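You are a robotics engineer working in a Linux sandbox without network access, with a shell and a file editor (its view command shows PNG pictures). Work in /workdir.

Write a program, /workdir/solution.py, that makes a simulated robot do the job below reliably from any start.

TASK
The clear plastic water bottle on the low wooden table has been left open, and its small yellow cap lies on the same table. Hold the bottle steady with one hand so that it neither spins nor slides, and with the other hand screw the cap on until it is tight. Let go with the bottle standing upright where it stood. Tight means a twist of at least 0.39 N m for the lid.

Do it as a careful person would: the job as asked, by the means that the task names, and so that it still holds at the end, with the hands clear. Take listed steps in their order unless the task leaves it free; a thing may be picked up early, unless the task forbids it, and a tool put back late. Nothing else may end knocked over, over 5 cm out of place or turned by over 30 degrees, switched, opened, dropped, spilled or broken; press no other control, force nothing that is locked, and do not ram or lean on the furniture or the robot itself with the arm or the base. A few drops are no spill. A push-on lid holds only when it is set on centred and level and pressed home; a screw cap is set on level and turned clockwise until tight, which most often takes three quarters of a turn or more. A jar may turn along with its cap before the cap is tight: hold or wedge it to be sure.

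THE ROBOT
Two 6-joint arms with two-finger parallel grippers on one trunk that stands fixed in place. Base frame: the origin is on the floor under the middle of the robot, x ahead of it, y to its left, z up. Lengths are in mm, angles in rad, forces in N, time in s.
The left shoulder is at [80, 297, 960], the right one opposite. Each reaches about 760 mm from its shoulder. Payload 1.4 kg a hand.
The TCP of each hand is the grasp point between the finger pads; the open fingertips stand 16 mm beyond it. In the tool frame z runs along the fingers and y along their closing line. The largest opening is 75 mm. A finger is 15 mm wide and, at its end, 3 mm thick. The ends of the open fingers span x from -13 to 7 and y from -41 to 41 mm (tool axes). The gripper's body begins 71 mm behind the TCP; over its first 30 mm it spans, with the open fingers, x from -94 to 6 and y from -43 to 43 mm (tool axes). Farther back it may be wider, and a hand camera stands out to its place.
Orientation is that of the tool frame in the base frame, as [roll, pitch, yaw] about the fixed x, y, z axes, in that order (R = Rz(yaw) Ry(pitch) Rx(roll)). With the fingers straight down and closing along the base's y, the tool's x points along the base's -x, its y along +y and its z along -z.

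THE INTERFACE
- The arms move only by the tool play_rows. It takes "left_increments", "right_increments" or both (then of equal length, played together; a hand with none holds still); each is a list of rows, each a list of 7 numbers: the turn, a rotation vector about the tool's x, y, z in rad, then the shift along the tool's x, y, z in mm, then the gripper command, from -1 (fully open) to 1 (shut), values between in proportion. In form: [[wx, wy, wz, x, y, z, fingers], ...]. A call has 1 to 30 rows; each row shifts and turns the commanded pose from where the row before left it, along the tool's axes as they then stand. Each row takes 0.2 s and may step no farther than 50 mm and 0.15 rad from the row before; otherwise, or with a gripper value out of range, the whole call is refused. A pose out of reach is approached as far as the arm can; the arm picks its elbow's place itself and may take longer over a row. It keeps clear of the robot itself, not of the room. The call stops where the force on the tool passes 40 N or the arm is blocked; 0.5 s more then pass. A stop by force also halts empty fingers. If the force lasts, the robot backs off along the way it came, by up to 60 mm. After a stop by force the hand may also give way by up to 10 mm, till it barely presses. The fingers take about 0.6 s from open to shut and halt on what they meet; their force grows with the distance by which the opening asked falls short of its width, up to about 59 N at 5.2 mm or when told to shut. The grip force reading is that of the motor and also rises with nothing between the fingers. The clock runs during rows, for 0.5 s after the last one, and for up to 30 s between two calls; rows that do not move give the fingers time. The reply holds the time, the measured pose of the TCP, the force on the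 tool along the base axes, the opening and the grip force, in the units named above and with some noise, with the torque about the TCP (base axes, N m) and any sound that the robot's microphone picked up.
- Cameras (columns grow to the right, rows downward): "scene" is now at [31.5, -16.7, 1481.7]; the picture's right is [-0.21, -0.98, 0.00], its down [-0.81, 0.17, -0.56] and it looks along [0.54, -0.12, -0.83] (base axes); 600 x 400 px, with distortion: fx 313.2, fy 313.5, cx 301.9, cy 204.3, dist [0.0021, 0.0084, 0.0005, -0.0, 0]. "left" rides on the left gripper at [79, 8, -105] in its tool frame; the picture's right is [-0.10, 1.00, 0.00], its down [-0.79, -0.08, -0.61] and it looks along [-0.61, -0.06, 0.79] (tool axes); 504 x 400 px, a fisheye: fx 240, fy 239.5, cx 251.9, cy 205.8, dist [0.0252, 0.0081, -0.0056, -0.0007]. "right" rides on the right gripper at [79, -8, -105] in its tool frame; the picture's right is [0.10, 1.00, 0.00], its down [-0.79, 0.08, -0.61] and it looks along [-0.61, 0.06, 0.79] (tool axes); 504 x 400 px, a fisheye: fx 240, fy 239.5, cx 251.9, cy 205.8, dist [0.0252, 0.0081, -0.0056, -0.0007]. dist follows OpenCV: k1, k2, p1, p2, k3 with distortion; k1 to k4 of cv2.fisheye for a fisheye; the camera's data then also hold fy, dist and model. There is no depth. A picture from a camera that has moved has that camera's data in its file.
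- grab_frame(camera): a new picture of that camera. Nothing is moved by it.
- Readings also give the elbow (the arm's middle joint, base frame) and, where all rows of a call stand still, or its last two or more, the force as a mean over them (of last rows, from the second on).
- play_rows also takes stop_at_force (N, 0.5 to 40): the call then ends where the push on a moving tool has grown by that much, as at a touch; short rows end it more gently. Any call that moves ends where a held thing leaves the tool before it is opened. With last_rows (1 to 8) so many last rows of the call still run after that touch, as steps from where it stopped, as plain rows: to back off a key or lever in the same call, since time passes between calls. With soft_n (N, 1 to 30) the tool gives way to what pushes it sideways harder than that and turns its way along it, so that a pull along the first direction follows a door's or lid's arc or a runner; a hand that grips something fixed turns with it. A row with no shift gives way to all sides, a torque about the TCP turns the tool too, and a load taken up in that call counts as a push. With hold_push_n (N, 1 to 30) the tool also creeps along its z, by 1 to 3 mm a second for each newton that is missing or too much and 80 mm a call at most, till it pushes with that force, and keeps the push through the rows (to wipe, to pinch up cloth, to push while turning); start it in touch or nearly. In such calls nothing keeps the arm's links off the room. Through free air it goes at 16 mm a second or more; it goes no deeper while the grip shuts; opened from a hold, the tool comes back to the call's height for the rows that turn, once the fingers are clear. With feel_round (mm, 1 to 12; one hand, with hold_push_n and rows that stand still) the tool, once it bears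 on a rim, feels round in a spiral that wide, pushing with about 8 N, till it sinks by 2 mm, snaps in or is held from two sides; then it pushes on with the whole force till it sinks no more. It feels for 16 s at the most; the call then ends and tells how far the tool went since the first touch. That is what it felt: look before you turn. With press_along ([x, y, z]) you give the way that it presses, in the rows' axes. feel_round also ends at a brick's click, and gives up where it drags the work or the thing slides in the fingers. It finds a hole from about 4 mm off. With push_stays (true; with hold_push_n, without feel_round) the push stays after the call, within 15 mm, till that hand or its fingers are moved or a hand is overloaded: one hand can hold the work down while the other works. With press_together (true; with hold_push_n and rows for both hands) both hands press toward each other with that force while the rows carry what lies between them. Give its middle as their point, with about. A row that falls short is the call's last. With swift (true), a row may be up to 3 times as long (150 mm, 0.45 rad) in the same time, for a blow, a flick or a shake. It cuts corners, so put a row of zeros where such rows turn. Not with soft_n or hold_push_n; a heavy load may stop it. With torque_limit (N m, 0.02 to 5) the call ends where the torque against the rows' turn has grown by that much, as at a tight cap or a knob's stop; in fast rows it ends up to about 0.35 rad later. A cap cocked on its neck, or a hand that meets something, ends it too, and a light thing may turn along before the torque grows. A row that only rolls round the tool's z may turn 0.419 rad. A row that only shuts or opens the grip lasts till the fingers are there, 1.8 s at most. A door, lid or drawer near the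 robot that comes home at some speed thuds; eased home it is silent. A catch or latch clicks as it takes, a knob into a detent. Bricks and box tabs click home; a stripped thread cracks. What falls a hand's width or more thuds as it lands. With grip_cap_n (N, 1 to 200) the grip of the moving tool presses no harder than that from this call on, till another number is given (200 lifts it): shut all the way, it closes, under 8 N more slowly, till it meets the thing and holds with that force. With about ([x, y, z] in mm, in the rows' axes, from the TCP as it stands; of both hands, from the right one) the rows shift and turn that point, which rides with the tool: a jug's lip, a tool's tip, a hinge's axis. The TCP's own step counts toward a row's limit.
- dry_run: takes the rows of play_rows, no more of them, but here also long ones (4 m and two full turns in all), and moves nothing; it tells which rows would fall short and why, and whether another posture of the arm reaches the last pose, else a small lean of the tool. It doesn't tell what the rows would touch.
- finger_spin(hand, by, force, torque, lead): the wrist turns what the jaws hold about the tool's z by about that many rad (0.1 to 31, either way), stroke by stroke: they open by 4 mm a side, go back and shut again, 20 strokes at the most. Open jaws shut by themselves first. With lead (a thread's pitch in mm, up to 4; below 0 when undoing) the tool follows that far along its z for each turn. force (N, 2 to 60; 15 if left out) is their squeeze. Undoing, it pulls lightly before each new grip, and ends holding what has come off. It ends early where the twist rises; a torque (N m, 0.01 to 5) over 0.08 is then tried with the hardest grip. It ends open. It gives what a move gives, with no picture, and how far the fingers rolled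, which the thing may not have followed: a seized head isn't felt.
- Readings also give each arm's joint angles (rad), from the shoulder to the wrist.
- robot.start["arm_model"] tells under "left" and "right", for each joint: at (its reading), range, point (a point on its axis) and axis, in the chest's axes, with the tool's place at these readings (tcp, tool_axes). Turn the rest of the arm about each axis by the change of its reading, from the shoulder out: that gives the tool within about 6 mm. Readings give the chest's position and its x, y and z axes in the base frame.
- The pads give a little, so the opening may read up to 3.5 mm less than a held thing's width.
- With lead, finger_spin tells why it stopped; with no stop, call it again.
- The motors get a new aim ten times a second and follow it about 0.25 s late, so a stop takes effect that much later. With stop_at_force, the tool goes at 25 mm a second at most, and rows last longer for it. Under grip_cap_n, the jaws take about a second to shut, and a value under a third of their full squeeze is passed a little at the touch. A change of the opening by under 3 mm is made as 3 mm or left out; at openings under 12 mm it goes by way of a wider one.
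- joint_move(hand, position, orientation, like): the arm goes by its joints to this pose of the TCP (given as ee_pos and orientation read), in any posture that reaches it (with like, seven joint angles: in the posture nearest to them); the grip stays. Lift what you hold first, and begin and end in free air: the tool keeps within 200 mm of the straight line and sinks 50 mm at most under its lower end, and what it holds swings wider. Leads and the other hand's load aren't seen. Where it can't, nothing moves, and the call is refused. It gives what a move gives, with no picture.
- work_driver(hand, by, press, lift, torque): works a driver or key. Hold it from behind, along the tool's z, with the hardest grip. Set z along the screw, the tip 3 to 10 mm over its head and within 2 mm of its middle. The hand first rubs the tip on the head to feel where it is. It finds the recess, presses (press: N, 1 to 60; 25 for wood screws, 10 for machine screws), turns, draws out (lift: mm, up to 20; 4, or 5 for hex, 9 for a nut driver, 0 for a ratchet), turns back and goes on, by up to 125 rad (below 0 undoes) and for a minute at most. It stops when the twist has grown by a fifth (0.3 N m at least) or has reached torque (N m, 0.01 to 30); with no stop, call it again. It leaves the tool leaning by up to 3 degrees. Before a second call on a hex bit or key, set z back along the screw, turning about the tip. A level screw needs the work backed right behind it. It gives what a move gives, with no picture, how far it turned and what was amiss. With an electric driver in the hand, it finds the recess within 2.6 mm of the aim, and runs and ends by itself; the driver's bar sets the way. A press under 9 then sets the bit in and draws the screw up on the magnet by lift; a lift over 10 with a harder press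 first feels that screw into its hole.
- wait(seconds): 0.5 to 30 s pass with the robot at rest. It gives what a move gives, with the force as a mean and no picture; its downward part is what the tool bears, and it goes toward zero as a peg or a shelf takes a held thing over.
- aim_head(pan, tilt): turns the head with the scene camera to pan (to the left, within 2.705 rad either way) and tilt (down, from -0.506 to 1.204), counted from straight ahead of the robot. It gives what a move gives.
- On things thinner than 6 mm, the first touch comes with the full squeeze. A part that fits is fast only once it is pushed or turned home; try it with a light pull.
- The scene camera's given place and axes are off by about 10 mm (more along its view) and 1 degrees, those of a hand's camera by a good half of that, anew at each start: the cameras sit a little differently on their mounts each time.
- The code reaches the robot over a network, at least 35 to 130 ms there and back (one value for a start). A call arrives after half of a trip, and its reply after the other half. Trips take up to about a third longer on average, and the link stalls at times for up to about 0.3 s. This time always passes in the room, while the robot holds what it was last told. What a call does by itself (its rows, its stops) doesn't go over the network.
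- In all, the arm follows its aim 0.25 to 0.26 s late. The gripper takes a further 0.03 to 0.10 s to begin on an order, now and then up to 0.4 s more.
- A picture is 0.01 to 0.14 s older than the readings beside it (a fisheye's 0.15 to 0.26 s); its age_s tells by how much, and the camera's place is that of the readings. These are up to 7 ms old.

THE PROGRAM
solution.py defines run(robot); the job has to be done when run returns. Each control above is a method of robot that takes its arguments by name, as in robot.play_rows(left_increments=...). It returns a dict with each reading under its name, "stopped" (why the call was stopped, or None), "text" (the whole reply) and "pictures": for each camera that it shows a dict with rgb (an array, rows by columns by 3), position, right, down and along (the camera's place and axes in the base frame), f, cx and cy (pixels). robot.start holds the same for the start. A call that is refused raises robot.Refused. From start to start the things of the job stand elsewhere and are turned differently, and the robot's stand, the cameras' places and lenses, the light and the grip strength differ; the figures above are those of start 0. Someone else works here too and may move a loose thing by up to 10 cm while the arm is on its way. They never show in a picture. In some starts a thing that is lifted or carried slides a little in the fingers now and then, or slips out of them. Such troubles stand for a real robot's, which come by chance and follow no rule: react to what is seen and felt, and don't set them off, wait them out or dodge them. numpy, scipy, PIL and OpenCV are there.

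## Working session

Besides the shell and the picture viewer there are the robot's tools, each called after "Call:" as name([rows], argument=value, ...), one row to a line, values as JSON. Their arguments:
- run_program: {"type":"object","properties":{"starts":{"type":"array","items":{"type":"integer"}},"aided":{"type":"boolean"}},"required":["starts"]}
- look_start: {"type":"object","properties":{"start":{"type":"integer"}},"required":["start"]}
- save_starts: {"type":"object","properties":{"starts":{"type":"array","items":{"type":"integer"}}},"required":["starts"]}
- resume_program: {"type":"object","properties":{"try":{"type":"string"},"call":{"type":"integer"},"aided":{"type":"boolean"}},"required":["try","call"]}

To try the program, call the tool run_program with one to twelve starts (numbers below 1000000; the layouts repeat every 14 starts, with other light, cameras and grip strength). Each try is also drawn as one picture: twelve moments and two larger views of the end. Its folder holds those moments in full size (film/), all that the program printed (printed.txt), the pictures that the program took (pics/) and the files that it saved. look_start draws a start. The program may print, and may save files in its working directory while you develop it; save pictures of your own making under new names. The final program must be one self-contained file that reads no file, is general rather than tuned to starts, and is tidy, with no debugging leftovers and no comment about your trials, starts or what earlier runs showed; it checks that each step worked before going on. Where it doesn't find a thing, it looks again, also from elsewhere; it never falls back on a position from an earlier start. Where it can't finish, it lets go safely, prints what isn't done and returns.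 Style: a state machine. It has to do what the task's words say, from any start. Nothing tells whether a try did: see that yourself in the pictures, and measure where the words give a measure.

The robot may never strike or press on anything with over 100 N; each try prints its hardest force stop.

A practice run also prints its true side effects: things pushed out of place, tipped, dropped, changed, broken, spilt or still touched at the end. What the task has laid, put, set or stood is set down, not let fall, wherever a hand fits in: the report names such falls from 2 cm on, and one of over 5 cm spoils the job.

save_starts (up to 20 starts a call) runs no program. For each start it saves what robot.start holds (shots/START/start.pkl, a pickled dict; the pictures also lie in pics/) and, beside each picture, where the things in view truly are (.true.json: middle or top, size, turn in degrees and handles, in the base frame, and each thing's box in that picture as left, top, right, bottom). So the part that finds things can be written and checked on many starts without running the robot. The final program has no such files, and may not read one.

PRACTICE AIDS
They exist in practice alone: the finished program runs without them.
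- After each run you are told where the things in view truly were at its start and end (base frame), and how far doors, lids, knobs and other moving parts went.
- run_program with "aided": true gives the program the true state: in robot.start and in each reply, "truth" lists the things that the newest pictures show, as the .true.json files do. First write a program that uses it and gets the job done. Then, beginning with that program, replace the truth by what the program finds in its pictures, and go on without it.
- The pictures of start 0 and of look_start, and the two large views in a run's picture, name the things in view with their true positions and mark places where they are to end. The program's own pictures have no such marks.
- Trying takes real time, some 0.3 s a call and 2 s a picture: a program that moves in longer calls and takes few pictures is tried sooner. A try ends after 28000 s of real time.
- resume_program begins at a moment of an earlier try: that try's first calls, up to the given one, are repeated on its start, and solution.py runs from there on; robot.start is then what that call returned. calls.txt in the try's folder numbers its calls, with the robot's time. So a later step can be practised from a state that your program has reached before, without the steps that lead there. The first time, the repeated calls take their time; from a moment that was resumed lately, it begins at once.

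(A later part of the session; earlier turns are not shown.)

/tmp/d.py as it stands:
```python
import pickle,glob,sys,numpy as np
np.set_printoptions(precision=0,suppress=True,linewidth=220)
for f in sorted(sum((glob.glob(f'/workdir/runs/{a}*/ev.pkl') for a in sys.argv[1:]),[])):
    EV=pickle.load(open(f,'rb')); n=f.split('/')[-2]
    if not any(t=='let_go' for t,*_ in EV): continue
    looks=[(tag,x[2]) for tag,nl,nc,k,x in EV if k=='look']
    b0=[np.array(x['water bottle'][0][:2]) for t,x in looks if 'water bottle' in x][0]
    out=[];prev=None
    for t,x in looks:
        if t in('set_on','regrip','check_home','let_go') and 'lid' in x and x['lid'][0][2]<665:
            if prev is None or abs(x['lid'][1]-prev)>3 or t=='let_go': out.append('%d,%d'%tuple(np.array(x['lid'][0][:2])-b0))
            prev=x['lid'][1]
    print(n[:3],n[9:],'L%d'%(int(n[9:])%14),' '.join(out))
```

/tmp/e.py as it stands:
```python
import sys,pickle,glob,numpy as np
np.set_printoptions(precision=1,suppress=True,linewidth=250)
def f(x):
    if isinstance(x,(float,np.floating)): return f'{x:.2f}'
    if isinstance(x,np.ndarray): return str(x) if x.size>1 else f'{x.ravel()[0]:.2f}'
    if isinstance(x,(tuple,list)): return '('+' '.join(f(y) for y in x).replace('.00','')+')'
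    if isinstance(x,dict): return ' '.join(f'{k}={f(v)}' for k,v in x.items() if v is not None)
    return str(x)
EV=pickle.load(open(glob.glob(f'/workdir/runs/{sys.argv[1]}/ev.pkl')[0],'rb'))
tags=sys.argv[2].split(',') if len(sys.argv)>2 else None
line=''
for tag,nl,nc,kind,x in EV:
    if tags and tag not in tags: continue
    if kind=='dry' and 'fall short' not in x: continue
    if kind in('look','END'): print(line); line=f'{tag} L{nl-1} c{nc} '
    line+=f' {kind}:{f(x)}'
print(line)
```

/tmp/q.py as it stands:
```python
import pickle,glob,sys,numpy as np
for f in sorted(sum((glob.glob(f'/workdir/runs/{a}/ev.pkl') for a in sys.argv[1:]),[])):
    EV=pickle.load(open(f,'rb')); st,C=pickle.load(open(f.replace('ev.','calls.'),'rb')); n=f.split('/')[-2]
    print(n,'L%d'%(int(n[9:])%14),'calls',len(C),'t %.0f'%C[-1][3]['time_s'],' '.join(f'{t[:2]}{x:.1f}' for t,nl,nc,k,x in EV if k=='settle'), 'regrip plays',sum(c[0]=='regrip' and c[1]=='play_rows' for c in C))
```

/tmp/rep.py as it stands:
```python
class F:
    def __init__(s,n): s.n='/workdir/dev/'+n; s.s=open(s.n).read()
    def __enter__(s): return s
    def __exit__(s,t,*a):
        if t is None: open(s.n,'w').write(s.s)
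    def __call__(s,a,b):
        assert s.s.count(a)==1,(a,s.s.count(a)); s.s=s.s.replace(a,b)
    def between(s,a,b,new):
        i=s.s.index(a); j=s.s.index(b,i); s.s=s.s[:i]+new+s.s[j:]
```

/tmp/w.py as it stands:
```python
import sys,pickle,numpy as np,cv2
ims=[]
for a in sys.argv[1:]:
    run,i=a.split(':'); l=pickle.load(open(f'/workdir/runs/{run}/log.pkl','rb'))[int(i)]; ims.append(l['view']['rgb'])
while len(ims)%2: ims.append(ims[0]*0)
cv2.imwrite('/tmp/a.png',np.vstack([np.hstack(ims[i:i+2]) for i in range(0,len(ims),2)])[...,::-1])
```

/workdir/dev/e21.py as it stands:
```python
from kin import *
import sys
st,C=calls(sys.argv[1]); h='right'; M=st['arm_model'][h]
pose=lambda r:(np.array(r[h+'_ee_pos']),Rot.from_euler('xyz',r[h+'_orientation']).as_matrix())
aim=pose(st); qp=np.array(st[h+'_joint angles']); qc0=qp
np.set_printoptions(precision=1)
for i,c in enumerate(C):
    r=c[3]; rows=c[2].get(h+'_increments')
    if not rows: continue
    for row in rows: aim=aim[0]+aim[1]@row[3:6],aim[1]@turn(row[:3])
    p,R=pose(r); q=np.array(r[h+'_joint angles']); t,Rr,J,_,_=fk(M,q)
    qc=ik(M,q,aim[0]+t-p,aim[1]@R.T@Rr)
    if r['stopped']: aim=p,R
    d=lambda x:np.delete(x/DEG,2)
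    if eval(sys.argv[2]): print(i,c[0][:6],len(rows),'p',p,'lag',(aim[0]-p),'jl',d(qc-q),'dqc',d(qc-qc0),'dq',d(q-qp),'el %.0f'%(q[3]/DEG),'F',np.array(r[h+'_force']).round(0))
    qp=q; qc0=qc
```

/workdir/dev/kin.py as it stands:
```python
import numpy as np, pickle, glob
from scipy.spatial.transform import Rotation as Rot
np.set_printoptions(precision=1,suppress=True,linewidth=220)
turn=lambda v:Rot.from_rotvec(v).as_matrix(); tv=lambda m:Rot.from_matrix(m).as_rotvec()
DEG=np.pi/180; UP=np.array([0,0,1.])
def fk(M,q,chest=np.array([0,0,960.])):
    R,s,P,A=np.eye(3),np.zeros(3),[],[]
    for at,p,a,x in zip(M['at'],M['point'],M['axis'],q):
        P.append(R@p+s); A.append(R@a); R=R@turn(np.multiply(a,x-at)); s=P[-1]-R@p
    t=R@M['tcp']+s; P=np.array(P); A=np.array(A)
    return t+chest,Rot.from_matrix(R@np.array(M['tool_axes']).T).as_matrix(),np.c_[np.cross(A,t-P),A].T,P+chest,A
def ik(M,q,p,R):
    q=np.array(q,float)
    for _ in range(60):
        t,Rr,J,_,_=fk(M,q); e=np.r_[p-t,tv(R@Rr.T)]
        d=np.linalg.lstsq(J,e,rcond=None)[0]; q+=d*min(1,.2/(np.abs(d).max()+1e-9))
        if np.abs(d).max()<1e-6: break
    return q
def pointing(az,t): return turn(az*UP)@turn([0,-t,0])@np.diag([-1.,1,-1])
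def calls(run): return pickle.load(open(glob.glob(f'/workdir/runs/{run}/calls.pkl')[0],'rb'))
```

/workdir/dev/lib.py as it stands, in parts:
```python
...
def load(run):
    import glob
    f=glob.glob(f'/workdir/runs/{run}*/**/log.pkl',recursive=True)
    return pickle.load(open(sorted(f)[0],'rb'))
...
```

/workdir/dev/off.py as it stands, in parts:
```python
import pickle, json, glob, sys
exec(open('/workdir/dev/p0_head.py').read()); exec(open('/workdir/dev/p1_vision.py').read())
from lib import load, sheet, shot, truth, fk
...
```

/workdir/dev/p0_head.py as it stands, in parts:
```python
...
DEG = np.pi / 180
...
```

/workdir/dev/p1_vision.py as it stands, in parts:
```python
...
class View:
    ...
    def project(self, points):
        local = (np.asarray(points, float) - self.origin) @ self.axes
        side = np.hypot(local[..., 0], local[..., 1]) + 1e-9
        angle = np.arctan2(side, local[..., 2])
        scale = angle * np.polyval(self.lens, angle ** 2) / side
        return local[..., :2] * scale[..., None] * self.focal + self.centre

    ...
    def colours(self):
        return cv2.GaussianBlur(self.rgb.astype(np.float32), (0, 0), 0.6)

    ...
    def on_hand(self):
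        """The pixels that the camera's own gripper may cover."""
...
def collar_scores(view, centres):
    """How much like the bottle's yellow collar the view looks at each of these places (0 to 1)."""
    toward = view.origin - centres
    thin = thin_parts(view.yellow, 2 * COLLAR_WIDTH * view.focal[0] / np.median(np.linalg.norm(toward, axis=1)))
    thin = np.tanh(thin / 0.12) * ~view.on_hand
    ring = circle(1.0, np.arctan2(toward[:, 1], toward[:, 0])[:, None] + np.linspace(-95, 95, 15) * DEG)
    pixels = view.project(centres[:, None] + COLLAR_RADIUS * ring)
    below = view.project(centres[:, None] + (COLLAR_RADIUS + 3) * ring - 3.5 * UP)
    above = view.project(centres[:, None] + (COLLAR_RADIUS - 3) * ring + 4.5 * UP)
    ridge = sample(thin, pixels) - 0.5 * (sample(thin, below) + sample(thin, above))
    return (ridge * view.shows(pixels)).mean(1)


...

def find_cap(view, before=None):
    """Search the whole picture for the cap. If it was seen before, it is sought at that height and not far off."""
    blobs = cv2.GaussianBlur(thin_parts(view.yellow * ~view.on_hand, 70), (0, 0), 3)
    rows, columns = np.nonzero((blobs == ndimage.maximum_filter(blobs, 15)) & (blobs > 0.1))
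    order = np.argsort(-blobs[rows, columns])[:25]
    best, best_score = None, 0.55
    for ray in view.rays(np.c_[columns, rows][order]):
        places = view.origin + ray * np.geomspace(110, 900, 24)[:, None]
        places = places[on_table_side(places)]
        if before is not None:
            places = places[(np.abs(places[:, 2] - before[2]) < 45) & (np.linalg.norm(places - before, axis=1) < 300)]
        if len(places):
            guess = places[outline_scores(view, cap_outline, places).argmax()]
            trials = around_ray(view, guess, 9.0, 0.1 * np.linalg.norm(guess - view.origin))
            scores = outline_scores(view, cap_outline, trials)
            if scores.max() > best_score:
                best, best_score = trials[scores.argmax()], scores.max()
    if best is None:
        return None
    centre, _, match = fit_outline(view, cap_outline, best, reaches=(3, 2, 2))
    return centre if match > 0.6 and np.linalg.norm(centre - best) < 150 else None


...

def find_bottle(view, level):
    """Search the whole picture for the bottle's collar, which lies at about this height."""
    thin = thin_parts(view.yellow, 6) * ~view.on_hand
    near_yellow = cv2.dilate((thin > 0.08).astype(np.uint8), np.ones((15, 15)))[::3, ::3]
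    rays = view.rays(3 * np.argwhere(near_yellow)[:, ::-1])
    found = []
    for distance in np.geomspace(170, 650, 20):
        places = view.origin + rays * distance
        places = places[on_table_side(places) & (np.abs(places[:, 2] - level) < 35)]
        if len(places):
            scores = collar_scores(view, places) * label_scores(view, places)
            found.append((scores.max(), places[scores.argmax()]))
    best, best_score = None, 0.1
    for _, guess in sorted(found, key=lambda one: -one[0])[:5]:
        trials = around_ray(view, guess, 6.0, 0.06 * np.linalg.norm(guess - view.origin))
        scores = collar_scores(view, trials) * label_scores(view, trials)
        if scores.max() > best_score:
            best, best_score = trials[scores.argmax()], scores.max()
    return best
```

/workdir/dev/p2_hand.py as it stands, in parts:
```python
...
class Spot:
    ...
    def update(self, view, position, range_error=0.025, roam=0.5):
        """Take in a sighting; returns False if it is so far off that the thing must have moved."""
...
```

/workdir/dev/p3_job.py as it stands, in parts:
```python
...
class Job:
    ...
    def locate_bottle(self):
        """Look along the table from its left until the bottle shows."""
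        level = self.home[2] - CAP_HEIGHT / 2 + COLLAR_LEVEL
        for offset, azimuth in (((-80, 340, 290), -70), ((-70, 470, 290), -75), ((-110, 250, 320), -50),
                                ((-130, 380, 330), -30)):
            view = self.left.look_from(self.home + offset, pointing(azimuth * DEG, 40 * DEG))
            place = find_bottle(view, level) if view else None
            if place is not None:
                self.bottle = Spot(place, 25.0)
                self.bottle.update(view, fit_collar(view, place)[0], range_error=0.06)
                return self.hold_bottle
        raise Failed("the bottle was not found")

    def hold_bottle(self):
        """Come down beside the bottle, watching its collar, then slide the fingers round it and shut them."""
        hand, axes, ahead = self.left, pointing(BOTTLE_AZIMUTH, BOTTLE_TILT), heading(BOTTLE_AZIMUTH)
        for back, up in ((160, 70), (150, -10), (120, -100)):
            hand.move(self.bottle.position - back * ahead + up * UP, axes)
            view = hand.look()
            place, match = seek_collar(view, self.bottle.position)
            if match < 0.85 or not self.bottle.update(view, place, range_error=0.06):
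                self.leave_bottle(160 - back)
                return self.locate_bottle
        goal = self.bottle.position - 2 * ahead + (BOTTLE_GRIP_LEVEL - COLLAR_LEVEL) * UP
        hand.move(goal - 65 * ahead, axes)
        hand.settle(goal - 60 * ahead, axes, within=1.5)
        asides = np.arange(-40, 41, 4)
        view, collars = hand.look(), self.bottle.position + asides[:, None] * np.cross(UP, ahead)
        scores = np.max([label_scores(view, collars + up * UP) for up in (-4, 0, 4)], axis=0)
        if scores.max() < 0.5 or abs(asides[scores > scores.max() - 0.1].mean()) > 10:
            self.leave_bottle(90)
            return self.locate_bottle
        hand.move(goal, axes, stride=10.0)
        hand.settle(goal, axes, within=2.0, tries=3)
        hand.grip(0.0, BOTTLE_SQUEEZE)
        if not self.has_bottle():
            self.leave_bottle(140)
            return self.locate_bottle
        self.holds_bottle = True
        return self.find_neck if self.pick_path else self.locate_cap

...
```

```bash
cd /workdir/dev; python3 /tmp/q.py '025*'; python3 /tmp/d.py 025;  python3 /tmp/s.py 025 | cut -c1-300; python3 /tmp/e.py 025_start4203 aim_cap,set_on | cut -c1-420
```

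```text
025_start101 L3 calls 164 t 274 ho0.7 ho1.4 ta1.0 ta1.1 ai2.0 ai0.4 se1.0 re1.4 re1.8 re1.8 re1.0 re2.2 re1.5 re10.2 re1.8 re13.8 re20.0 re1.5 regrip plays 66
025_start17 L3 calls 142 t 215 ho3.3 ho1.1 ta2.0 ta0.8 ai2.6 ai3.4 se1.3 re1.6 re1.5 re1.6 re0.7 re0.9 re1.2 regrip plays 36
025_start2005 L3 calls 159 t 250 ho1.1 ho0.4 ta1.4 ta1.5 ai0.5 ai1.1 se1.9 re2.6 re1.5 re8.7 re1.3 re1.3 re4.2 re1.3 re2.8 re1.3 regrip plays 62
025_start4203 L3 calls 167 t 281 ho1.3 ho0.9 ta1.0 ta0.9 ai1.6 ai0.3 se0.3 ai0.8 ai0.9 se1.0 ai2.1 ai1.3 se1.3 ai0.6 ai1.2 se1.4 re1.3 re1.0 re1.1 re1.9 re1.7 re1.6 regrip plays 34
025 101 L3 2,-1 2,-2 3,-4 2,-4 3,-3 3,-3 3,-2 3,-2 3,-1 0,-2 -1,-6
025 17 L3 1,-1 2,-1 2,-2 2,-3 1,-3 1,-4 1,-3 0,-1 2,1
025 2005 L3 2,-1 3,-1 2,-2 3,-2 2,-2 3,-2 2,-3 2,-3 2,-1 2,-1
025 4203 L3 1,0 -1,-6 -1,-5 -1,-6 -1,-6 -1,-6 0,-5 -1,-5 -1,-4
025_start101 regrip[ 2. -2.]0 check_[ 0. -4.]-2 tilt1 turned268 tw0.57 gap[5.6, 2.7] stroke[60. 25.] dheld[-0.9, -0.0, -0.9] settle>3:[10.2, 13.8, 20.0] 
025_start17 regrip[ 2. -2.]0 let_go[2. 1.]-1 tilt1 turned261 tw0.57 gap[5.4, 2.5] stroke[60. 20.] dheld[-0.9, -0.0, -0.9] settle>3:[3.3, 3.4] 
025_start2005 regrip[ 3. -1.]0 tilt1 turned259 tw0.55 gap[5.5, 2.7] stroke[60. 25.] dheld[-1.3, 0.0, -1.3] settle>3:[8.7, 4.2] 
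025_start4203 aim_ca[ 0. -4.]-1 aim_ca[-2. -6.]-1 tilt0 turned262 tw0.6 gap[0.0, 0.0, 0.0, 6.3, 3.5] stroke[60. 20.] dheld[-0.8, 0.0, -0.8] settle>3:[] 
 settle:1.63
aim_cap L13 c41  look:(right [494.  166.1 677. ] water bottle=((492 176 557) 158 0) lid=((487 172 674) -151 1)) seek_collar:([502.2 175.2 639.8] 0.92) update:(True [501.3 173.9 640.1]) fit_outline:([497.6 170.2 664.7] [0.1 0.1 1. ] 0.88) settle:0.34
aim_cap L14 c43  look:(right [493.9 165.3 675.3] water bottle=((492 176 557) 158 0) lid=((487 171 672) -151 0)) seek_collar:([501.7 174.4 640.6] 0.95) update:(True [501.4 174.  640.5]) fit_outline:([497.6 169.4 663.6] [0. 0. 1.] 0.88)
aim_cap L14 c43  END:held=[ 4.3  0.  12.2] tilt=45.00 turned=0 twist=0.00 neck=[501.4 174.  640.5] settle:0.29 off:[-3.9 -1.2 22.1] off:[-4.2  0.4 20.3] off:[-0.3 -0.4 19.7] off:[ 0.1 -0.2 16.9] off:[ 0.   0.4 13.7] off:[ 0.1 -0.  13.4]
set_on L15 c50  look:(right [497.5 169.9 665.5] water bottle=((492 176 557) 158 0) lid=((492 176 663) -151 0)) seek_collar:([479.4 151.3 653.9] 0.23) gap_over_collar:0.00 miss:[-0.6 -2.2 -6.1] off:[-1.9 -1.  27.3]
set_on L15 c51  END:held=[ 4.3  0.  12.2] tilt=45.00 turned=0 twist=0.00 neck=[501.4 174.  640.5] settle:0.81
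aim_cap L16 c54  look:(right [491.6 162.5 675.6] water bottle=((491 172 557) 157 0) lid=((486 168 672) -151 1)) seek_collar:([500.9 171.9 639.8] 0.95) update:(True [501.5 173.2 639.9]) fit_outline:([495.4 166.6 663.8] [0. 0. 1.] 0.82) settle:0.92
aim_cap L17 c55  look:(right [491.6 162.5 675.7] water bottle=((491 172 556) 157 0) lid=((486 168 672) -151 1)) seek_collar:([499.7 170.9 640.4] 0.95) update:(True [501.1 172.7 639.8]) fit_outline:([495.4 166.6 663.6] [0.  0.1 1. ] 0.82)
aim_cap L17 c55  END:held=[ 4.6  0.  12.5] tilt=45.00 turned=0 twist=0.00 neck=[501.1 172.7 639.8] settle:1.00 off:[-3.8 -1.4 26.4] off:[-4.3  1.2 23.6] off:[-3.9 -1.5 20.4] off:[-3.2  0.1 20.1] off:[-2.1 -1.8 15.9] off:[-1.4  0.3 14.2] off:[-1.3 -0.2 13.8]
set_on L18 c63  look:(right [496.5 167.5 665.7] water bottle=((491 173 557) 157 0) lid=((491 173 663) -153 0)) seek_collar:([474.  141.7 656.6] 0.24) gap_over_collar:0.00 miss:[ 0.  -1.2 -7.3] off:[-2.2 -1.  26.5]
set_on L18 c64  END:held=[ 4.6  0.  12.5] tilt=45.00 turned=0 twist=0.00 neck=[501.1 172.7 639.8] settle:2.07
aim_cap L19 c69  look:(right [495.3 166.  672.9] water bottle=((489 170 557) 157 0) lid=((489 172 670) -152 1)) seek_collar:([498.6 168.2 640.5] 0.94) update:(True [500.9 171.4 639.6]) fit_outline:([499.  170.2 661.7] [-0. -0.  1.] 0.88) settle:1.29
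aim_cap L20 c70  look:(right [495.3 165.9 672.9] water bottle=((489 170 557) 157 0) lid=((489 172 670) -152 1)) seek_collar:([498.5 167.9 640.7] 0.95) update:(True [500.6 170.7 639.6]) fit_outline:([499.  170.1 661.6] [0. 0. 1.] 0.88)
aim_cap L20 c70  END:held=[ 4.1  0.  11.9] tilt=45.00 turned=0 twist=0.00 neck=[500.6 170.7 639.6] off:[-2.  -0.1 22.1] settle:1.33 off:[-2.3 -1.7 21. ] off:[-2.7 -0.3 18.2] off:[-2.2 -0.  14.9] off:[-2.  -0.1 14.9]
set_on L21 c76  look:(right [495.6 165.  665.8] water bottle=((489 170 557) 157 0) lid=((490 171 663) -152 0)) seek_collar:([478.4 145.5 655. ] 0.29) gap_over_collar:0.00 miss:[-0.9 -0.9 -7.9] off:[-3.3 -0.1 26.9]
set_on L21 c77  END:held=[ 4.1  0.  11.9] tilt=45.00 turned=0 twist=0.00 neck=[500.6 170.7 639.6] settle:0.59
aim_cap L22 c82  look:(right [493.1 161.8 674.3] water bottle=((488 169 557) 156 0) lid=((487 168 671) -152 0)) seek_collar:([496.5 166.3 640.6] 0.94) update:(True [499.8 169.9 639.4]) fit_outline:([496.9 165.9 662.2] [0. 0. 1.] 0.88) settle:1.19
aim_cap L23 c83  look:(right [493.1 161.7 674.2] water bottle=((488 169 557) 156 0) lid=((487 168 671) -152 0)) seek_collar:([498.6 168.7 639.5] 0.93) update:(True [499.5 169.7 639.2]) fit_outline:([496.9 165.8 662.5] [0. 0. 1.] 0.88)
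aim_cap L23 c83  END:held=[ 4.4  0.  12.2] tilt=45.00 turned=0 twist=0.00 neck=[499.5 169.7 639.2] settle:1.44 off:[-2.2  0.1 22.2] off:[-2.3 -1.7 18.8] off:[-1.8  0.8 17. ] off:[-2.2 -0.3 14.7] off:[-0.8  0.3 14.8]
set_on L24 c89  look:(right [494.9 165.1 665.7] water bottle=((489 170 557) 157 0) lid=((490 170 663) -152 0)) seek_collar:([496.8 168.1 640.6] 0.94) gap_over_collar:6.28 dry:right hand would fall short: row 1, 2 (row 1: the arm is stretched; short by 4.0 mm and 0.122 rad; no clear posture reaches the last pose from here; it does with the tool turned by [0.314, -0.332, -0. dry:right hand would fall short: row 2 (row 
set_on L24 c89  END:held=[ 4.4  0.  12.2] tilt=45.00 turned=0 twist=0.00 stroke=[60. 20.] neck=[499.5 169.7 639.2]
```

```bash
cd /workdir/dev; python3 /tmp/w.py 025_start4203:15 025_start4203:24; python3 - <<'E'
import cv2
im=cv2.imread('/tmp/a.png'); a=im[95:245,165:345]; b=im[95:245,504+165:504+345]
import numpy as np
cv2.imwrite('/tmp/a.png',cv2.resize(np.hstack([a,b]),None,fx=3,fy=3,interpolation=cv2.INTER_CUBIC))
E
python3 /tmp/e.py 025_start101 regrip | grep -n "settle" | cut -c1-60,200-330;  python3 e21.py 025_start101 '124<=i<=156'
```

```text
3:regrip L17 c57  look:(right [499.9 168.2 669.3] water bott settle:1.38
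6:regrip L19 c68  look:(right [498.1 165.5 661.2] water bottsettle:1.77
9:regrip L21 c78  look:(right [500.8 166.4 662.4] water bottsettle:1.77
12:regrip L23 c89  look:(right [499.8 166.3 660.5] water botsettle:1.00
15:regrip L25 c98  look:(right [503.1 170.  667.9] water botsettle:2.24
18:regrip L27 c111  look:(right [499.5 166.  657.3] water bo settle:1.49
21:regrip L29 c121  look:(right [500.  165.9 654.6] water bo) settle:10.17
23:regrip L30 c128  look:(right [501.5 169.4 661.9] water bo) settle:1.85
26:regrip L32 c137  look:(right [496.2 166.6 650.9] water bo) settle:13.84
28:regrip L33 c144  look:(right [497.4 165.5 647.8] water boettle:20.05
30:regrip L34 c151  look:(right [501.6 172.3 661.5] water bo) settle:1.47
124 regrip 4 p [496.3 163.  647. ] lag [ 0.  -3.5 -1.7] jl [-0.2 -0.7  1.6 -0.5 -0.1  0. ] dqc [-0.   4.1 -4.2  3.8  0.2 -0.1] dq [-0.1  5.  -5.4  4.2 -0.1 -0.3] el 24 F [ 4.  5. -3.]
125 regrip 7 p [504.8 172.3 671.8] lag [ 0.6 -0.9  1.5] jl [-0.  -0.5  0.7 -0.2  0.3  0.1] dqc [ 0.3 -3.7  2.6 -2.5  0.4  0.7] dq [ 0.1 -3.8  3.5 -2.8  0.1  0.6] el 27 F [-6. -5.  3.]
126 regrip 1 p [501.5 169.4 661.9] lag [-2.5 -3.2 -5.2] jl [ 0.  -0.2  1.3 -0.3  0.1 -0.4] dqc [ 0.2  2.3 -1.7  1.6  0.2 -0.7] dq [ 0.1  2.  -2.3  1.7  0.4 -0.2] el 25 F [-0. -0.  0.]
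128 regrip 4 p [498.7 166.5 655.4] lag [ 0.3 -0.3  1.3] jl [ 0.  -1.7  3.5 -2.1  0.2  0. ] dqc [ 0.  -0.3  0.6 -0.3 -0.   0. ] dq [ 0.   1.2 -1.6  1.5 -0.1 -0.4] el 23 F [5. 4. 0.]
129 turn_c 5 p [495.6 166.7 654.6] lag [1.2 6.5 5.9] jl [ 0.3 -0.2 -0.3 -0.7  0.3  1.5] dqc [ 2.8 -3.1  6.1 -4.9 13.1 15.8] dq [ 2.6 -4.6  9.8 -6.2 13.  14.3] el 33 F [ -9. -11.   3.]
130 turn_c 3 p [496.  168.5 654.1] lag [-5.3  2.4 -6.3] jl [ 0.3 -0.2  1.9 -1.6 -0.   3. ] dqc [ 1.3  3.4 -5.   4.   6.2  7.8] dq [ 1.3  3.4 -7.2  4.9  6.5  6.4] el 26 F [-4. -7.  6.]
131 turn_c 3 p [493.5 168.3 657.3] lag [ -5.6   6.7 -10. ] jl [ 0.5  2.7 -3.4  0.7 -0.1  4.1] dqc [  1.6   6.1 -13.1   8.4   6.3   8.3] dq [ 1.4  3.2 -7.8  6.   6.4  7.1] el 18 F [-3. -6.  6.]
132 regrip 2 p [493.5 166.  656.3] lag [0.  2.3 1. ] jl [ 0.1 -0.4  0.8 -0.8  0.1  0.7] dqc [-0.4 -2.7  3.3 -0.7  0.  -4.1] dq [-0.1  0.4 -0.8  0.9 -0.1 -0.7] el 17 F [-1. -1. -0.]
133 regrip 4 p [498.1 171.6 666.4] lag [-4.6 -3.3 -9.1] jl [ 0.1 -0.3  2.3 -0.9  0.1  0.3] dqc [ 0.  -0.4  1.  -0.6  0.   0. ] dq [ 0.  -0.5 -0.5 -0.6  0.   0.5] el 17 F [-2. -3.  4.]
135 regrip 6 p [495.6 166.6 653.1] lag [ 3.1 -0.   3.4] jl [-0.3 -1.3  2.4 -1.8 -0.7 -0.4] dqc [ -4.8  -3.2   7.3  -5.9 -24.1 -28.9] dq [ -4.3  -2.2   7.2  -4.9 -23.4 -28.3] el 24 F [-1.  0.  1.]
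137 regrip 4 p [504.2 172.9 671. ] lag [ 5.   3.1 12.4] jl [-0.2 -0.2 -2.1  1.3 -0.4  0.1] dqc [-0.7 -1.3 -2.2  0.6 -1.8  1.7] dq [-0.8 -2.4  2.2 -2.6 -2.1  1.2] el 26 F [-3. -2. -1.]
138 regrip 9 p [506.  174.6 674. ] lag [-0.2 -1.2 -0.8] jl [-0.2 -0.5  1.3 -0.8 -0.3  0.2] dqc [ 0.1 -1.7  5.9 -4.3  0.1  0.1] dq [ 0.  -1.3  2.5 -2.2  0.   0. ] el 29 F [-2. -2.  1.]
139 regrip 5 p [495.4 165.  645.3] lag [ 1.1 -0.8  4.7] jl [-0.2 -1.5  2.1 -0.7 -0.3  0. ] dqc [-0.   3.7 -3.8  3.7 -0.3 -0.2] dq [ 0.   4.7 -4.6  3.5 -0.3  0. ] el 24 F [ 3.  4. -2.]
140 regrip 5 p [504.7 172.9 669.4] lag [ 3.1  1.8 10.6] jl [-0.1 -2.1  2.4 -1.2 -0.3  0. ] dqc [-0.1 -2.8  0.5 -0.8  0.1  0. ] dq [-0.1 -2.2  0.1 -0.2  0.   0. ] el 24 F [-0.  1. -1.]
141 regrip 14 p [506.2 175.4 675.2] lag [-1.7 -1.9 -1. ] jl [-0.  -1.5  3.3 -1.7 -0.1  0.2] dqc [ 0.2 -2.   5.4 -3.9  0.2  0.1] dq [ 0.1 -2.6  4.6 -3.4  0.   0. ] el 29 F [-4. -3.  2.]
142 regrip 1 p [494.9 162.7 645.9] lag [ 4.9  4.5 11.1] jl [-0.  -4.4  7.5 -5.1 -0.   0.1] dqc [-0.1  4.6 -6.9  5.1  0.3 -0.1] dq [ -0.1   7.5 -11.1   8.4   0.3   0. ] el 18 F [0. 1. 0.]
144 regrip 6 p [509.4 180.4 684.3] lag [-0.8 -1.2  1. ] jl [-0.1 -1.8  3.4 -1.6 -0.2 -0.1] dqc [ 0.1 -2.6  0.6 -1.1 -1.  -0.4] dq [ 0.1 -5.3  4.7 -4.6 -0.8 -0.3] el 23 F [ 1.  0. -0.]
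145 regrip 8 p [497.6 165.6 651.5] lag [-1.4 -3.2 -2.7] jl [-0.1 -2.   4.7 -2.3  0.3  0.2] dqc [-0.1  3.4 -0.6  1.8  1.1  0.8] dq [-0.1  3.6 -1.9  2.5  0.6  0.5] el 21 F [2. 2. 1.]
146 regrip 6 p [505.6 176.9 673.8] lag [ 0.  -0.3  3. ] jl [-0.  -1.9  3.3 -1.7  0.   0.1] dqc [ 0.1 -2.8  0.9 -2.  -0.8 -0.6] dq [ 0.1 -2.9  2.3 -2.6 -0.5 -0.5] el 23 F [ 0.  0. -2.]
147 regrip 4 p [496.5 164.2 648.5] lag [ 0.3 -1.6  2. ] jl [-0.  -3.1  6.1 -3.2  0.4  0.4] dqc [-0.2  2.5 -0.8  2.   0.8  0.7] dq [-0.2  3.8 -3.7  3.6  0.4  0.4] el 19 F [-1. -1.  2.]
148 regrip 10 p [509.9 179.  680.6] lag [-2.2 -0.3  1.2] jl [ 0.1 -2.   3.8 -1.7  0.1 -0. ] dqc [ 0.3 -2.8  0.5 -2.1 -0.5 -0.5] dq [ 0.1 -3.9  2.8 -3.6 -0.2 -0.2] el 22 F [-4. -4.  2.]
149 regrip 1 p [500.9 172.9 661.4] lag [-4.2 -5.3 -7.6] jl [ 0.  -0.7  2.5 -0.4  0.5  0.1] dqc [ 0.1  3.9 -3.5  3.3  0.4  0.3] dq [ 0.2  2.6 -2.2  2.   0.1  0.2] el 20 F [-1. -2.  3.]
151 regrip 4 p [501.6 171.7 659.5] lag [-4.9 -4.1 -5.7] jl [ 0.1 -0.9  2.5 -0.2  0.3 -0.1] dqc [ 0.   0.   0.   0.1 -0.1  0. ] dq [-0.1  0.2  0.1 -0.2  0.   0.2] el 20 F [3. 2. 0.]
152 turn_c 2 p [505.  176.5 669.7] lag [-3.3  0.2 -0.1] jl [ 0.6 -0.8  1.3 -0.1  2.1  2.2] dqc [ 0.8 -3.8  5.5 -4.4  2.9  3.7] dq [ 0.3 -3.9  6.6 -4.6  1.1  1.4] el 27 F [ -9. -11.   2.]
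153 turn_c 3 p [503.1 176.9 671.5] lag [-4.1 -0.3 -5.9] jl [ 0.6  0.2  0.7 -0.4  2.2  3.4] dqc [ 1.5 -2.2  5.9 -4.4  7.9  9. ] dq [ 1.5 -3.3  6.6 -4.   7.8  7.8] el 33 F [-5. -8.  5.]
154 check_ 2 p [497.6 170.2 660.1] lag [ 5.5  6.7 11.4] jl [ 0.1 -1.6  1.9 -2.7  0.4  0.7] dqc [-0.6 -0.3 -0.6  0.4 -2.3 -3.4] dq [-0.1  1.5 -1.8  2.7 -0.5 -0.7] el 31 F [-7. -8.  3.]
155 check_ 4 p [500.  172.9 662.6] lag [3.1 4.  8.9] jl [ 0.1 -1.2  1.2 -1.3  0.4  0.5] dqc [-0.  -0.1  0.  -0.1  0.1  0. ] dq [ 0.  -0.4  0.7 -1.5  0.1  0.2] el 32 F [-1. -1.  1.]
```

View /tmp/a.png

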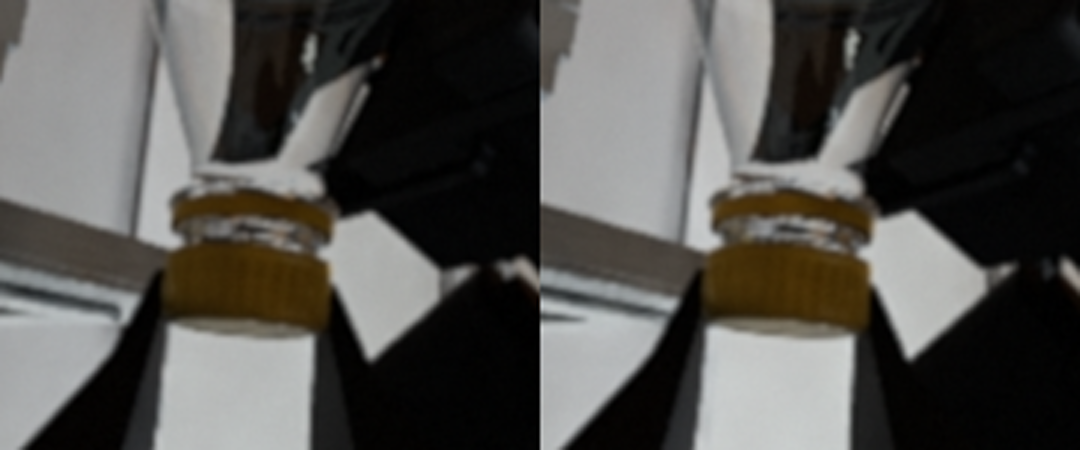

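```bash
cd /workdir/dev; cat > e22.py <<'E'
from kin import *
st,C=calls('025_start101'); M=st['arm_model']['right']
r=C[151][3]; q0=np.array(r['right_joint angles']); p0=np.array(r['right_ee_pos']); R0=Rot.from_euler('xyz',r['right_orientation']).as_matrix()
t,Rr,J,_,_=fk(M,q0); print(t-p0, np.degrees(np.arctan2(R0[1,2],R0[0,2])), np.degrees(np.arccos(-R0[2,2])))
corner=np.array([6,0,16.]); c=p0+R0@corner
for tilt in(45,50,55,60):
    out=[]
    for az in(72,66,60,55,48,40,30,25,20):
        R=pointing(az*DEG,tilt*DEG); q=ik(M,q0+[0,-.2,0,.4,-.2,0,0],c-R@corner+t-p0,R); out.append(q[3]/DEG)
    print(tilt,np.array(out).round())
E
python3 e22.py
cat > /tmp/col.py <<'E'
import sys,pickle,numpy as np,cv2,glob
from multiprocessing import Pool
src=''.join(open('/workdir/dev/'+f).read() for f in('p0_head.py','p1_vision.py')); G={}; exec(src,G)
def one(f):
    EV=pickle.load(open(f,'rb')); L=pickle.load(open(f.replace('ev.pkl','log.pkl'),'rb')); out=[]
    for tag,nl,nc,k,x in EV:
        if k=='seek_collar' and tag in('set_on','aim_cap','find_neck','hold_bottle'):
            l=L[nl-1]; v=G['View'].__new__(G['View']); v.__dict__.update(l['view'])
            if x[1]<0.6: out.append((f.split('/')[-2],tag,nl-1,x[1],None,None)); continue
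            toward=v.origin-x[0]; ring=G['circle'](15.3,np.arctan2(toward[1],toward[0])+np.linspace(-95,95,15)*np.pi/180)
            px=v.project(x[0]+ring)
            out.append((f.split('/')[-2],tag,nl-1,x[1],G['sample'](v.on_hand.astype('f'),px).mean(),np.median(G['sample'](v.colours.max(-1),px))))
    return out
fs=[f for f in sorted(glob.glob('/workdir/runs/0[12]*/ev.pkl')) if f.split('/')[-2]>='018']
with Pool(4) as p: R=sum(p.map(one,fs),[])
print([r[:4] for r in R if r[4] is None])
for tag in('hold_bottle','find_neck','aim_cap','set_on'):
    a=np.array([r[3:] for r in R if r[1]==tag and r[4] is not None]); print(tag,len(a),'match',np.percentile(a[:,0],[0,5,50]).round(2),'masked',np.percentile(a[:,1],[50,75,90,100]).round(2),'bright',np.percentile(a[:,2],[0,10,50]).round())
E
nproc; python3 /tmp/col.py
```

```text
[-0.6  0.5  0.2] 62.30534756970153 40.912220481224395
45 [33. 39. 43. 45. 46. 45. 41. 37. 30.]
50 [47. 51. 54. 55. 56. 56. 52. 49. 45.]
55 [55. 59. 61. 63. 63. 63. 60. 57. 53.]
60 [60. 64. 66. 68. 69. 68. 65. 62. 59.]
2
[('025_start4203', 'set_on', 15, 0.22684309869170904), ('025_start4203', 'set_on', 18, 0.24179428610162856), ('025_start4203', 'set_on', 21, 0.2894874318464238)]
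hold_bottle 199 match [0.77 0.94 0.98] masked [0.   0.39 0.59 0.83] bright [117. 139. 166.]
find_neck 153 match [0.65 0.78 0.92] masked [0. 0. 0. 0.] bright [ 14.  91. 113.]
aim_cap 147 match [0.85 0.88 0.93] masked [0.27 0.44 0.74 1.  ] bright [ 71.  84. 104.]
set_on 65 match [0.89 0.91 0.93] masked [0.34 0.66 0.85 1.  ] bright [ 71.  83. 100.]
```

```bash
cd /workdir/dev; cat > /tmp/col2.py <<'E'
import sys,pickle,numpy as np,cv2,glob
from multiprocessing import Pool
cv2.setNumThreads(1)
src=''.join(open('/workdir/dev/'+f).read() for f in('p0_head.py','p1_vision.py'))
VAR={'old':src,'nomask':src.replace("thin = np.tanh(thin / 0.12) * ~view.on_hand","thin = np.tanh(thin / 0.12)"),
 'dark':src.replace("thin = np.tanh(thin / 0.12) * ~view.on_hand","thin = np.tanh(thin / 0.12) * (view.colours.max(-1) > 35)")}
GS={}
for k,s in VAR.items(): GS[k]={}; exec(s,GS[k])
RANGE={'set_on':(6,4),'aim_cap':(5,4),'find_neck':(32,15),'hold_bottle':(20,15)}
def one(f):
    EV=pickle.load(open(f,'rb')); L=pickle.load(open(f.replace('ev.pkl','log.pkl'),'rb')); out=[]; rng=np.random.default_rng(len(EV)); good=None
    for tag,nl,nc,k,x in EV:
        if k=='seek_collar' and tag in RANGE:
            if x[1]>0.75: good=x[0]
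            if good is None or (x[1]<=.75 and tag!='set_on'): continue
            if tag in('aim_cap','hold_bottle') and rng.random()<.6: continue
            l=L[nl-1]; ac,de=RANGE[tag]; guess=good+rng.uniform(-1,1,3)*min(ac,de)*.5; row=[]
            for n,G in GS.items():
                v=G['View'].__new__(G['View']); v.__dict__.update(l['view'])
                p,m=G['seek_collar'](v,guess,ac,de); row+=[m,np.linalg.norm(v.project(p)-v.project(good))]
            out.append((f.split('/')[-2],tag,nl-1,row))
    return out
fs=[f for f in sorted(glob.glob('/workdir/runs/0[12]*/ev.pkl')) if f.split('/')[-2]>='018']
with Pool(2) as p: R=sum(p.map(one,fs),[])
for tag in RANGE:
    a=np.array([r[3] for r in R if r[1]==tag]); print(tag,len(a),{n:(int((a[:,2*i]<.75).sum()),int((a[:,2*i+1]>3).sum())) for i,n in enumerate(GS)})
for r in R:
    if min(r[3][::2])<.75 or max(r[3][1::2])>3: print(r[:3],np.round(r[3],2))
E
export OMP_NUM_THREADS=1; time python3 /tmp/col2.py
```

```text
set_on 68 {'old': (4, 4), 'nomask': (0, 0), 'dark': (0, 0)}
aim_cap 56 {'old': (0, 0), 'nomask': (0, 0), 'dark': (0, 0)}
find_neck 148 {'old': (2, 0), 'nomask': (2, 0), 'dark': (1, 0)}
hold_bottle 93 {'old': (0, 0), 'nomask': (0, 0), 'dark': (0, 0)}
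('019_start2003', 'find_neck', 11) [0.74 0.06 0.74 0.06 0.75 0.08]
('019_start2005', 'find_neck', 16) [0.75 0.02 0.75 0.02 0.75 0.02]
('025_start4203', 'set_on', 15) [ 0.29 10.09  0.95  1.86  0.95  1.86]
('025_start4203', 'set_on', 18) [ 0.23 13.01  0.95  0.89  0.95  0.89]
('025_start4203', 'set_on', 21) [ 0.27 12.77  0.95  0.89  0.95  0.89]
('025_start4203', 'set_on', 24) [ 0.17 15.04  0.95  0.11  0.95  0.11]
real	1m14.219s
user	2m13.626s
sys	0m7.297s
```

```bash
cd /workdir/dev; python3 - <<'E'
import sys; sys.path.insert(0,'/tmp')
from rep import F
with F('p1_vision.py') as r:
    r("    thin = np.tanh(thin / 0.12) * ~view.on_hand\n","    thin = np.tanh(thin / 0.12)\n")
    r("region &= self.colours.max(-1) < 80","region &= (self.colours.max(-1) < 80) & (self.yellow < 0.3)")
E
cat > /tmp/col3.py <<'E'
import sys,pickle,numpy as np,cv2,glob
from multiprocessing import Pool
cv2.setNumThreads(1)
src=''.join(open('/workdir/dev/'+f).read() for f in('p0_head.py','p1_vision.py')); G={}; exec(src,G)
def one(f):
    EV=pickle.load(open(f,'rb')); L=pickle.load(open(f.replace('ev.pkl','log.pkl'),'rb')); out=[]; home=None; n=f.split('/')[-2]
    for tag,nl,nc,k,x in EV:
        if k=='update' and tag=='survey': home=x[1]
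        if k in('find_bottle','find_cap'):
            l=L[nl-1]; v=G['View'].__new__(G['View']); v.__dict__.update(l['view'])
            p=G['find_bottle'](v,home[2]+191.5) if k=='find_bottle' else G['find_cap'](v,None if tag=='survey' else home)
            out.append((n,k,tag,nl-1,'same' if (p is None and x is None) or (p is not None and x is not None and np.linalg.norm(p-x)<15) else (x,p),x is None))
    ne=[(round(x[1],2),x[0]) for tag,nl,nc,k,x in EV if k=='seek_collar' and tag in('find_neck','aim_cap')]
    for i,(m,p) in enumerate(ne):
        if m<.82: out.append((n,'neck','',i,(m,(p-ne[-1][1]).round()),False))
    return out
fs=[f for f in sorted(glob.glob('/workdir/runs/0[12]*/ev.pkl')) if f.split('/')[-2]>='018']
with Pool(2) as p: R=sum(p.map(one,fs),[])
import collections; print(collections.Counter((r[1],r[2],r[5]) for r in R))
for r in R:
    if r[4]!='same': print(r)
E
export OMP_NUM_THREADS=1; time python3 /tmp/col3.py
```

```text
Counter({('find_cap', 'survey', False): 128, ('find_cap', 'locate_cap', False): 83, ('find_bottle', 'locate_bottle', False): 67, ('find_cap', 'locate_cap', True): 54, ('neck', '', False): 13})
('018_start101', 'neck', '', 0, (0.8, array([-2., -2., -0.])), False)
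('018_start202', 'find_bottle', 'locate_bottle', 2, (array([521.31032357,  54.74154415, 639.05943479]), array([515.661827  ,  74.06058368, 647.87282183])), False)
('018_start303', 'neck', '', 0, (0.78, array([-5., -6.,  4.])), False)
('018_start707', 'neck', '', 0, (0.77, array([-7., -4.,  5.])), False)
('018_start909', 'find_bottle', 'locate_bottle', 2, (array([453.83006935,  79.05266517, 649.19821244]), array([458.24591384,  57.36646049, 638.25774823])), False)
('018_start909', 'neck', '', 0, (0.81, array([-5., -4.,  4.])), False)
('019_start2003', 'neck', '', 0, (0.75, array([-3., -2.,  3.])), False)
('019_start2005', 'neck', '', 0, (0.65, array([-3., -6.,  5.])), False)
('019_start2005', 'neck', '', 1, (0.68, array([-32.,  -1.,  32.])), False)
('019_start2005', 'neck', '', 2, (0.7, array([-6., 29., -6.])), False)
('019_start2005', 'neck', '', 3, (0.72, array([-7., 28., -5.])), False)
('019_start2005', 'neck', '', 4, (0.71, array([22., 14.,  2.])), False)
('019_start2005', 'neck', '', 5, (0.75, array([-3., -9.,  8.])), False)
('019_start2005', 'neck', '', 6, (0.79, array([ 0., -5.,  1.])), False)
('022_start4206', 'find_bottle', 'locate_bottle', 2, (array([513.43005262,  79.82322492, 650.35653678]), array([520.66947226,  60.33833124, 642.35082008])), False)
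('022_start4212', 'find_cap', 'locate_cap', 15, (array([634.24183856, 476.7600317 , 371.2868717 ]), None), False)
('022_start4212', 'find_cap', 'locate_cap', 19, (array([756.16211611, 349.67096166, 330.00940082]), None), False)
('022_start4213', 'find_cap', 'locate_cap', 13, (array([646.39573142, 424.54238955, 410.96637611]), None), False)
('022_start4213', 'find_cap', 'locate_cap', 14, (array([607.03727805, 621.30594388, 388.34472368]), None), False)
('023_start4209', 'find_cap', 'locate_cap', 14, (array([585.59054894, 511.49093948, 180.35385761]), None), False)
('023_start4209', 'find_cap', 'locate_cap', 15, (array([581.73300836, 520.12365463, 177.83051779]), None), False)
('024_start2016', 'find_bottle', 'locate_bottle', 2, (array([486.69069515,  66.50313993, 634.35617417]), array([473.84400859, 104.13566266, 653.69093518])), False)
('025_start17', 'neck', '', 0, (0.78, array([-3., -3.,  2.])), False)
real	0m46.667s
user	1m26.619s
sys	0m2.883s
```

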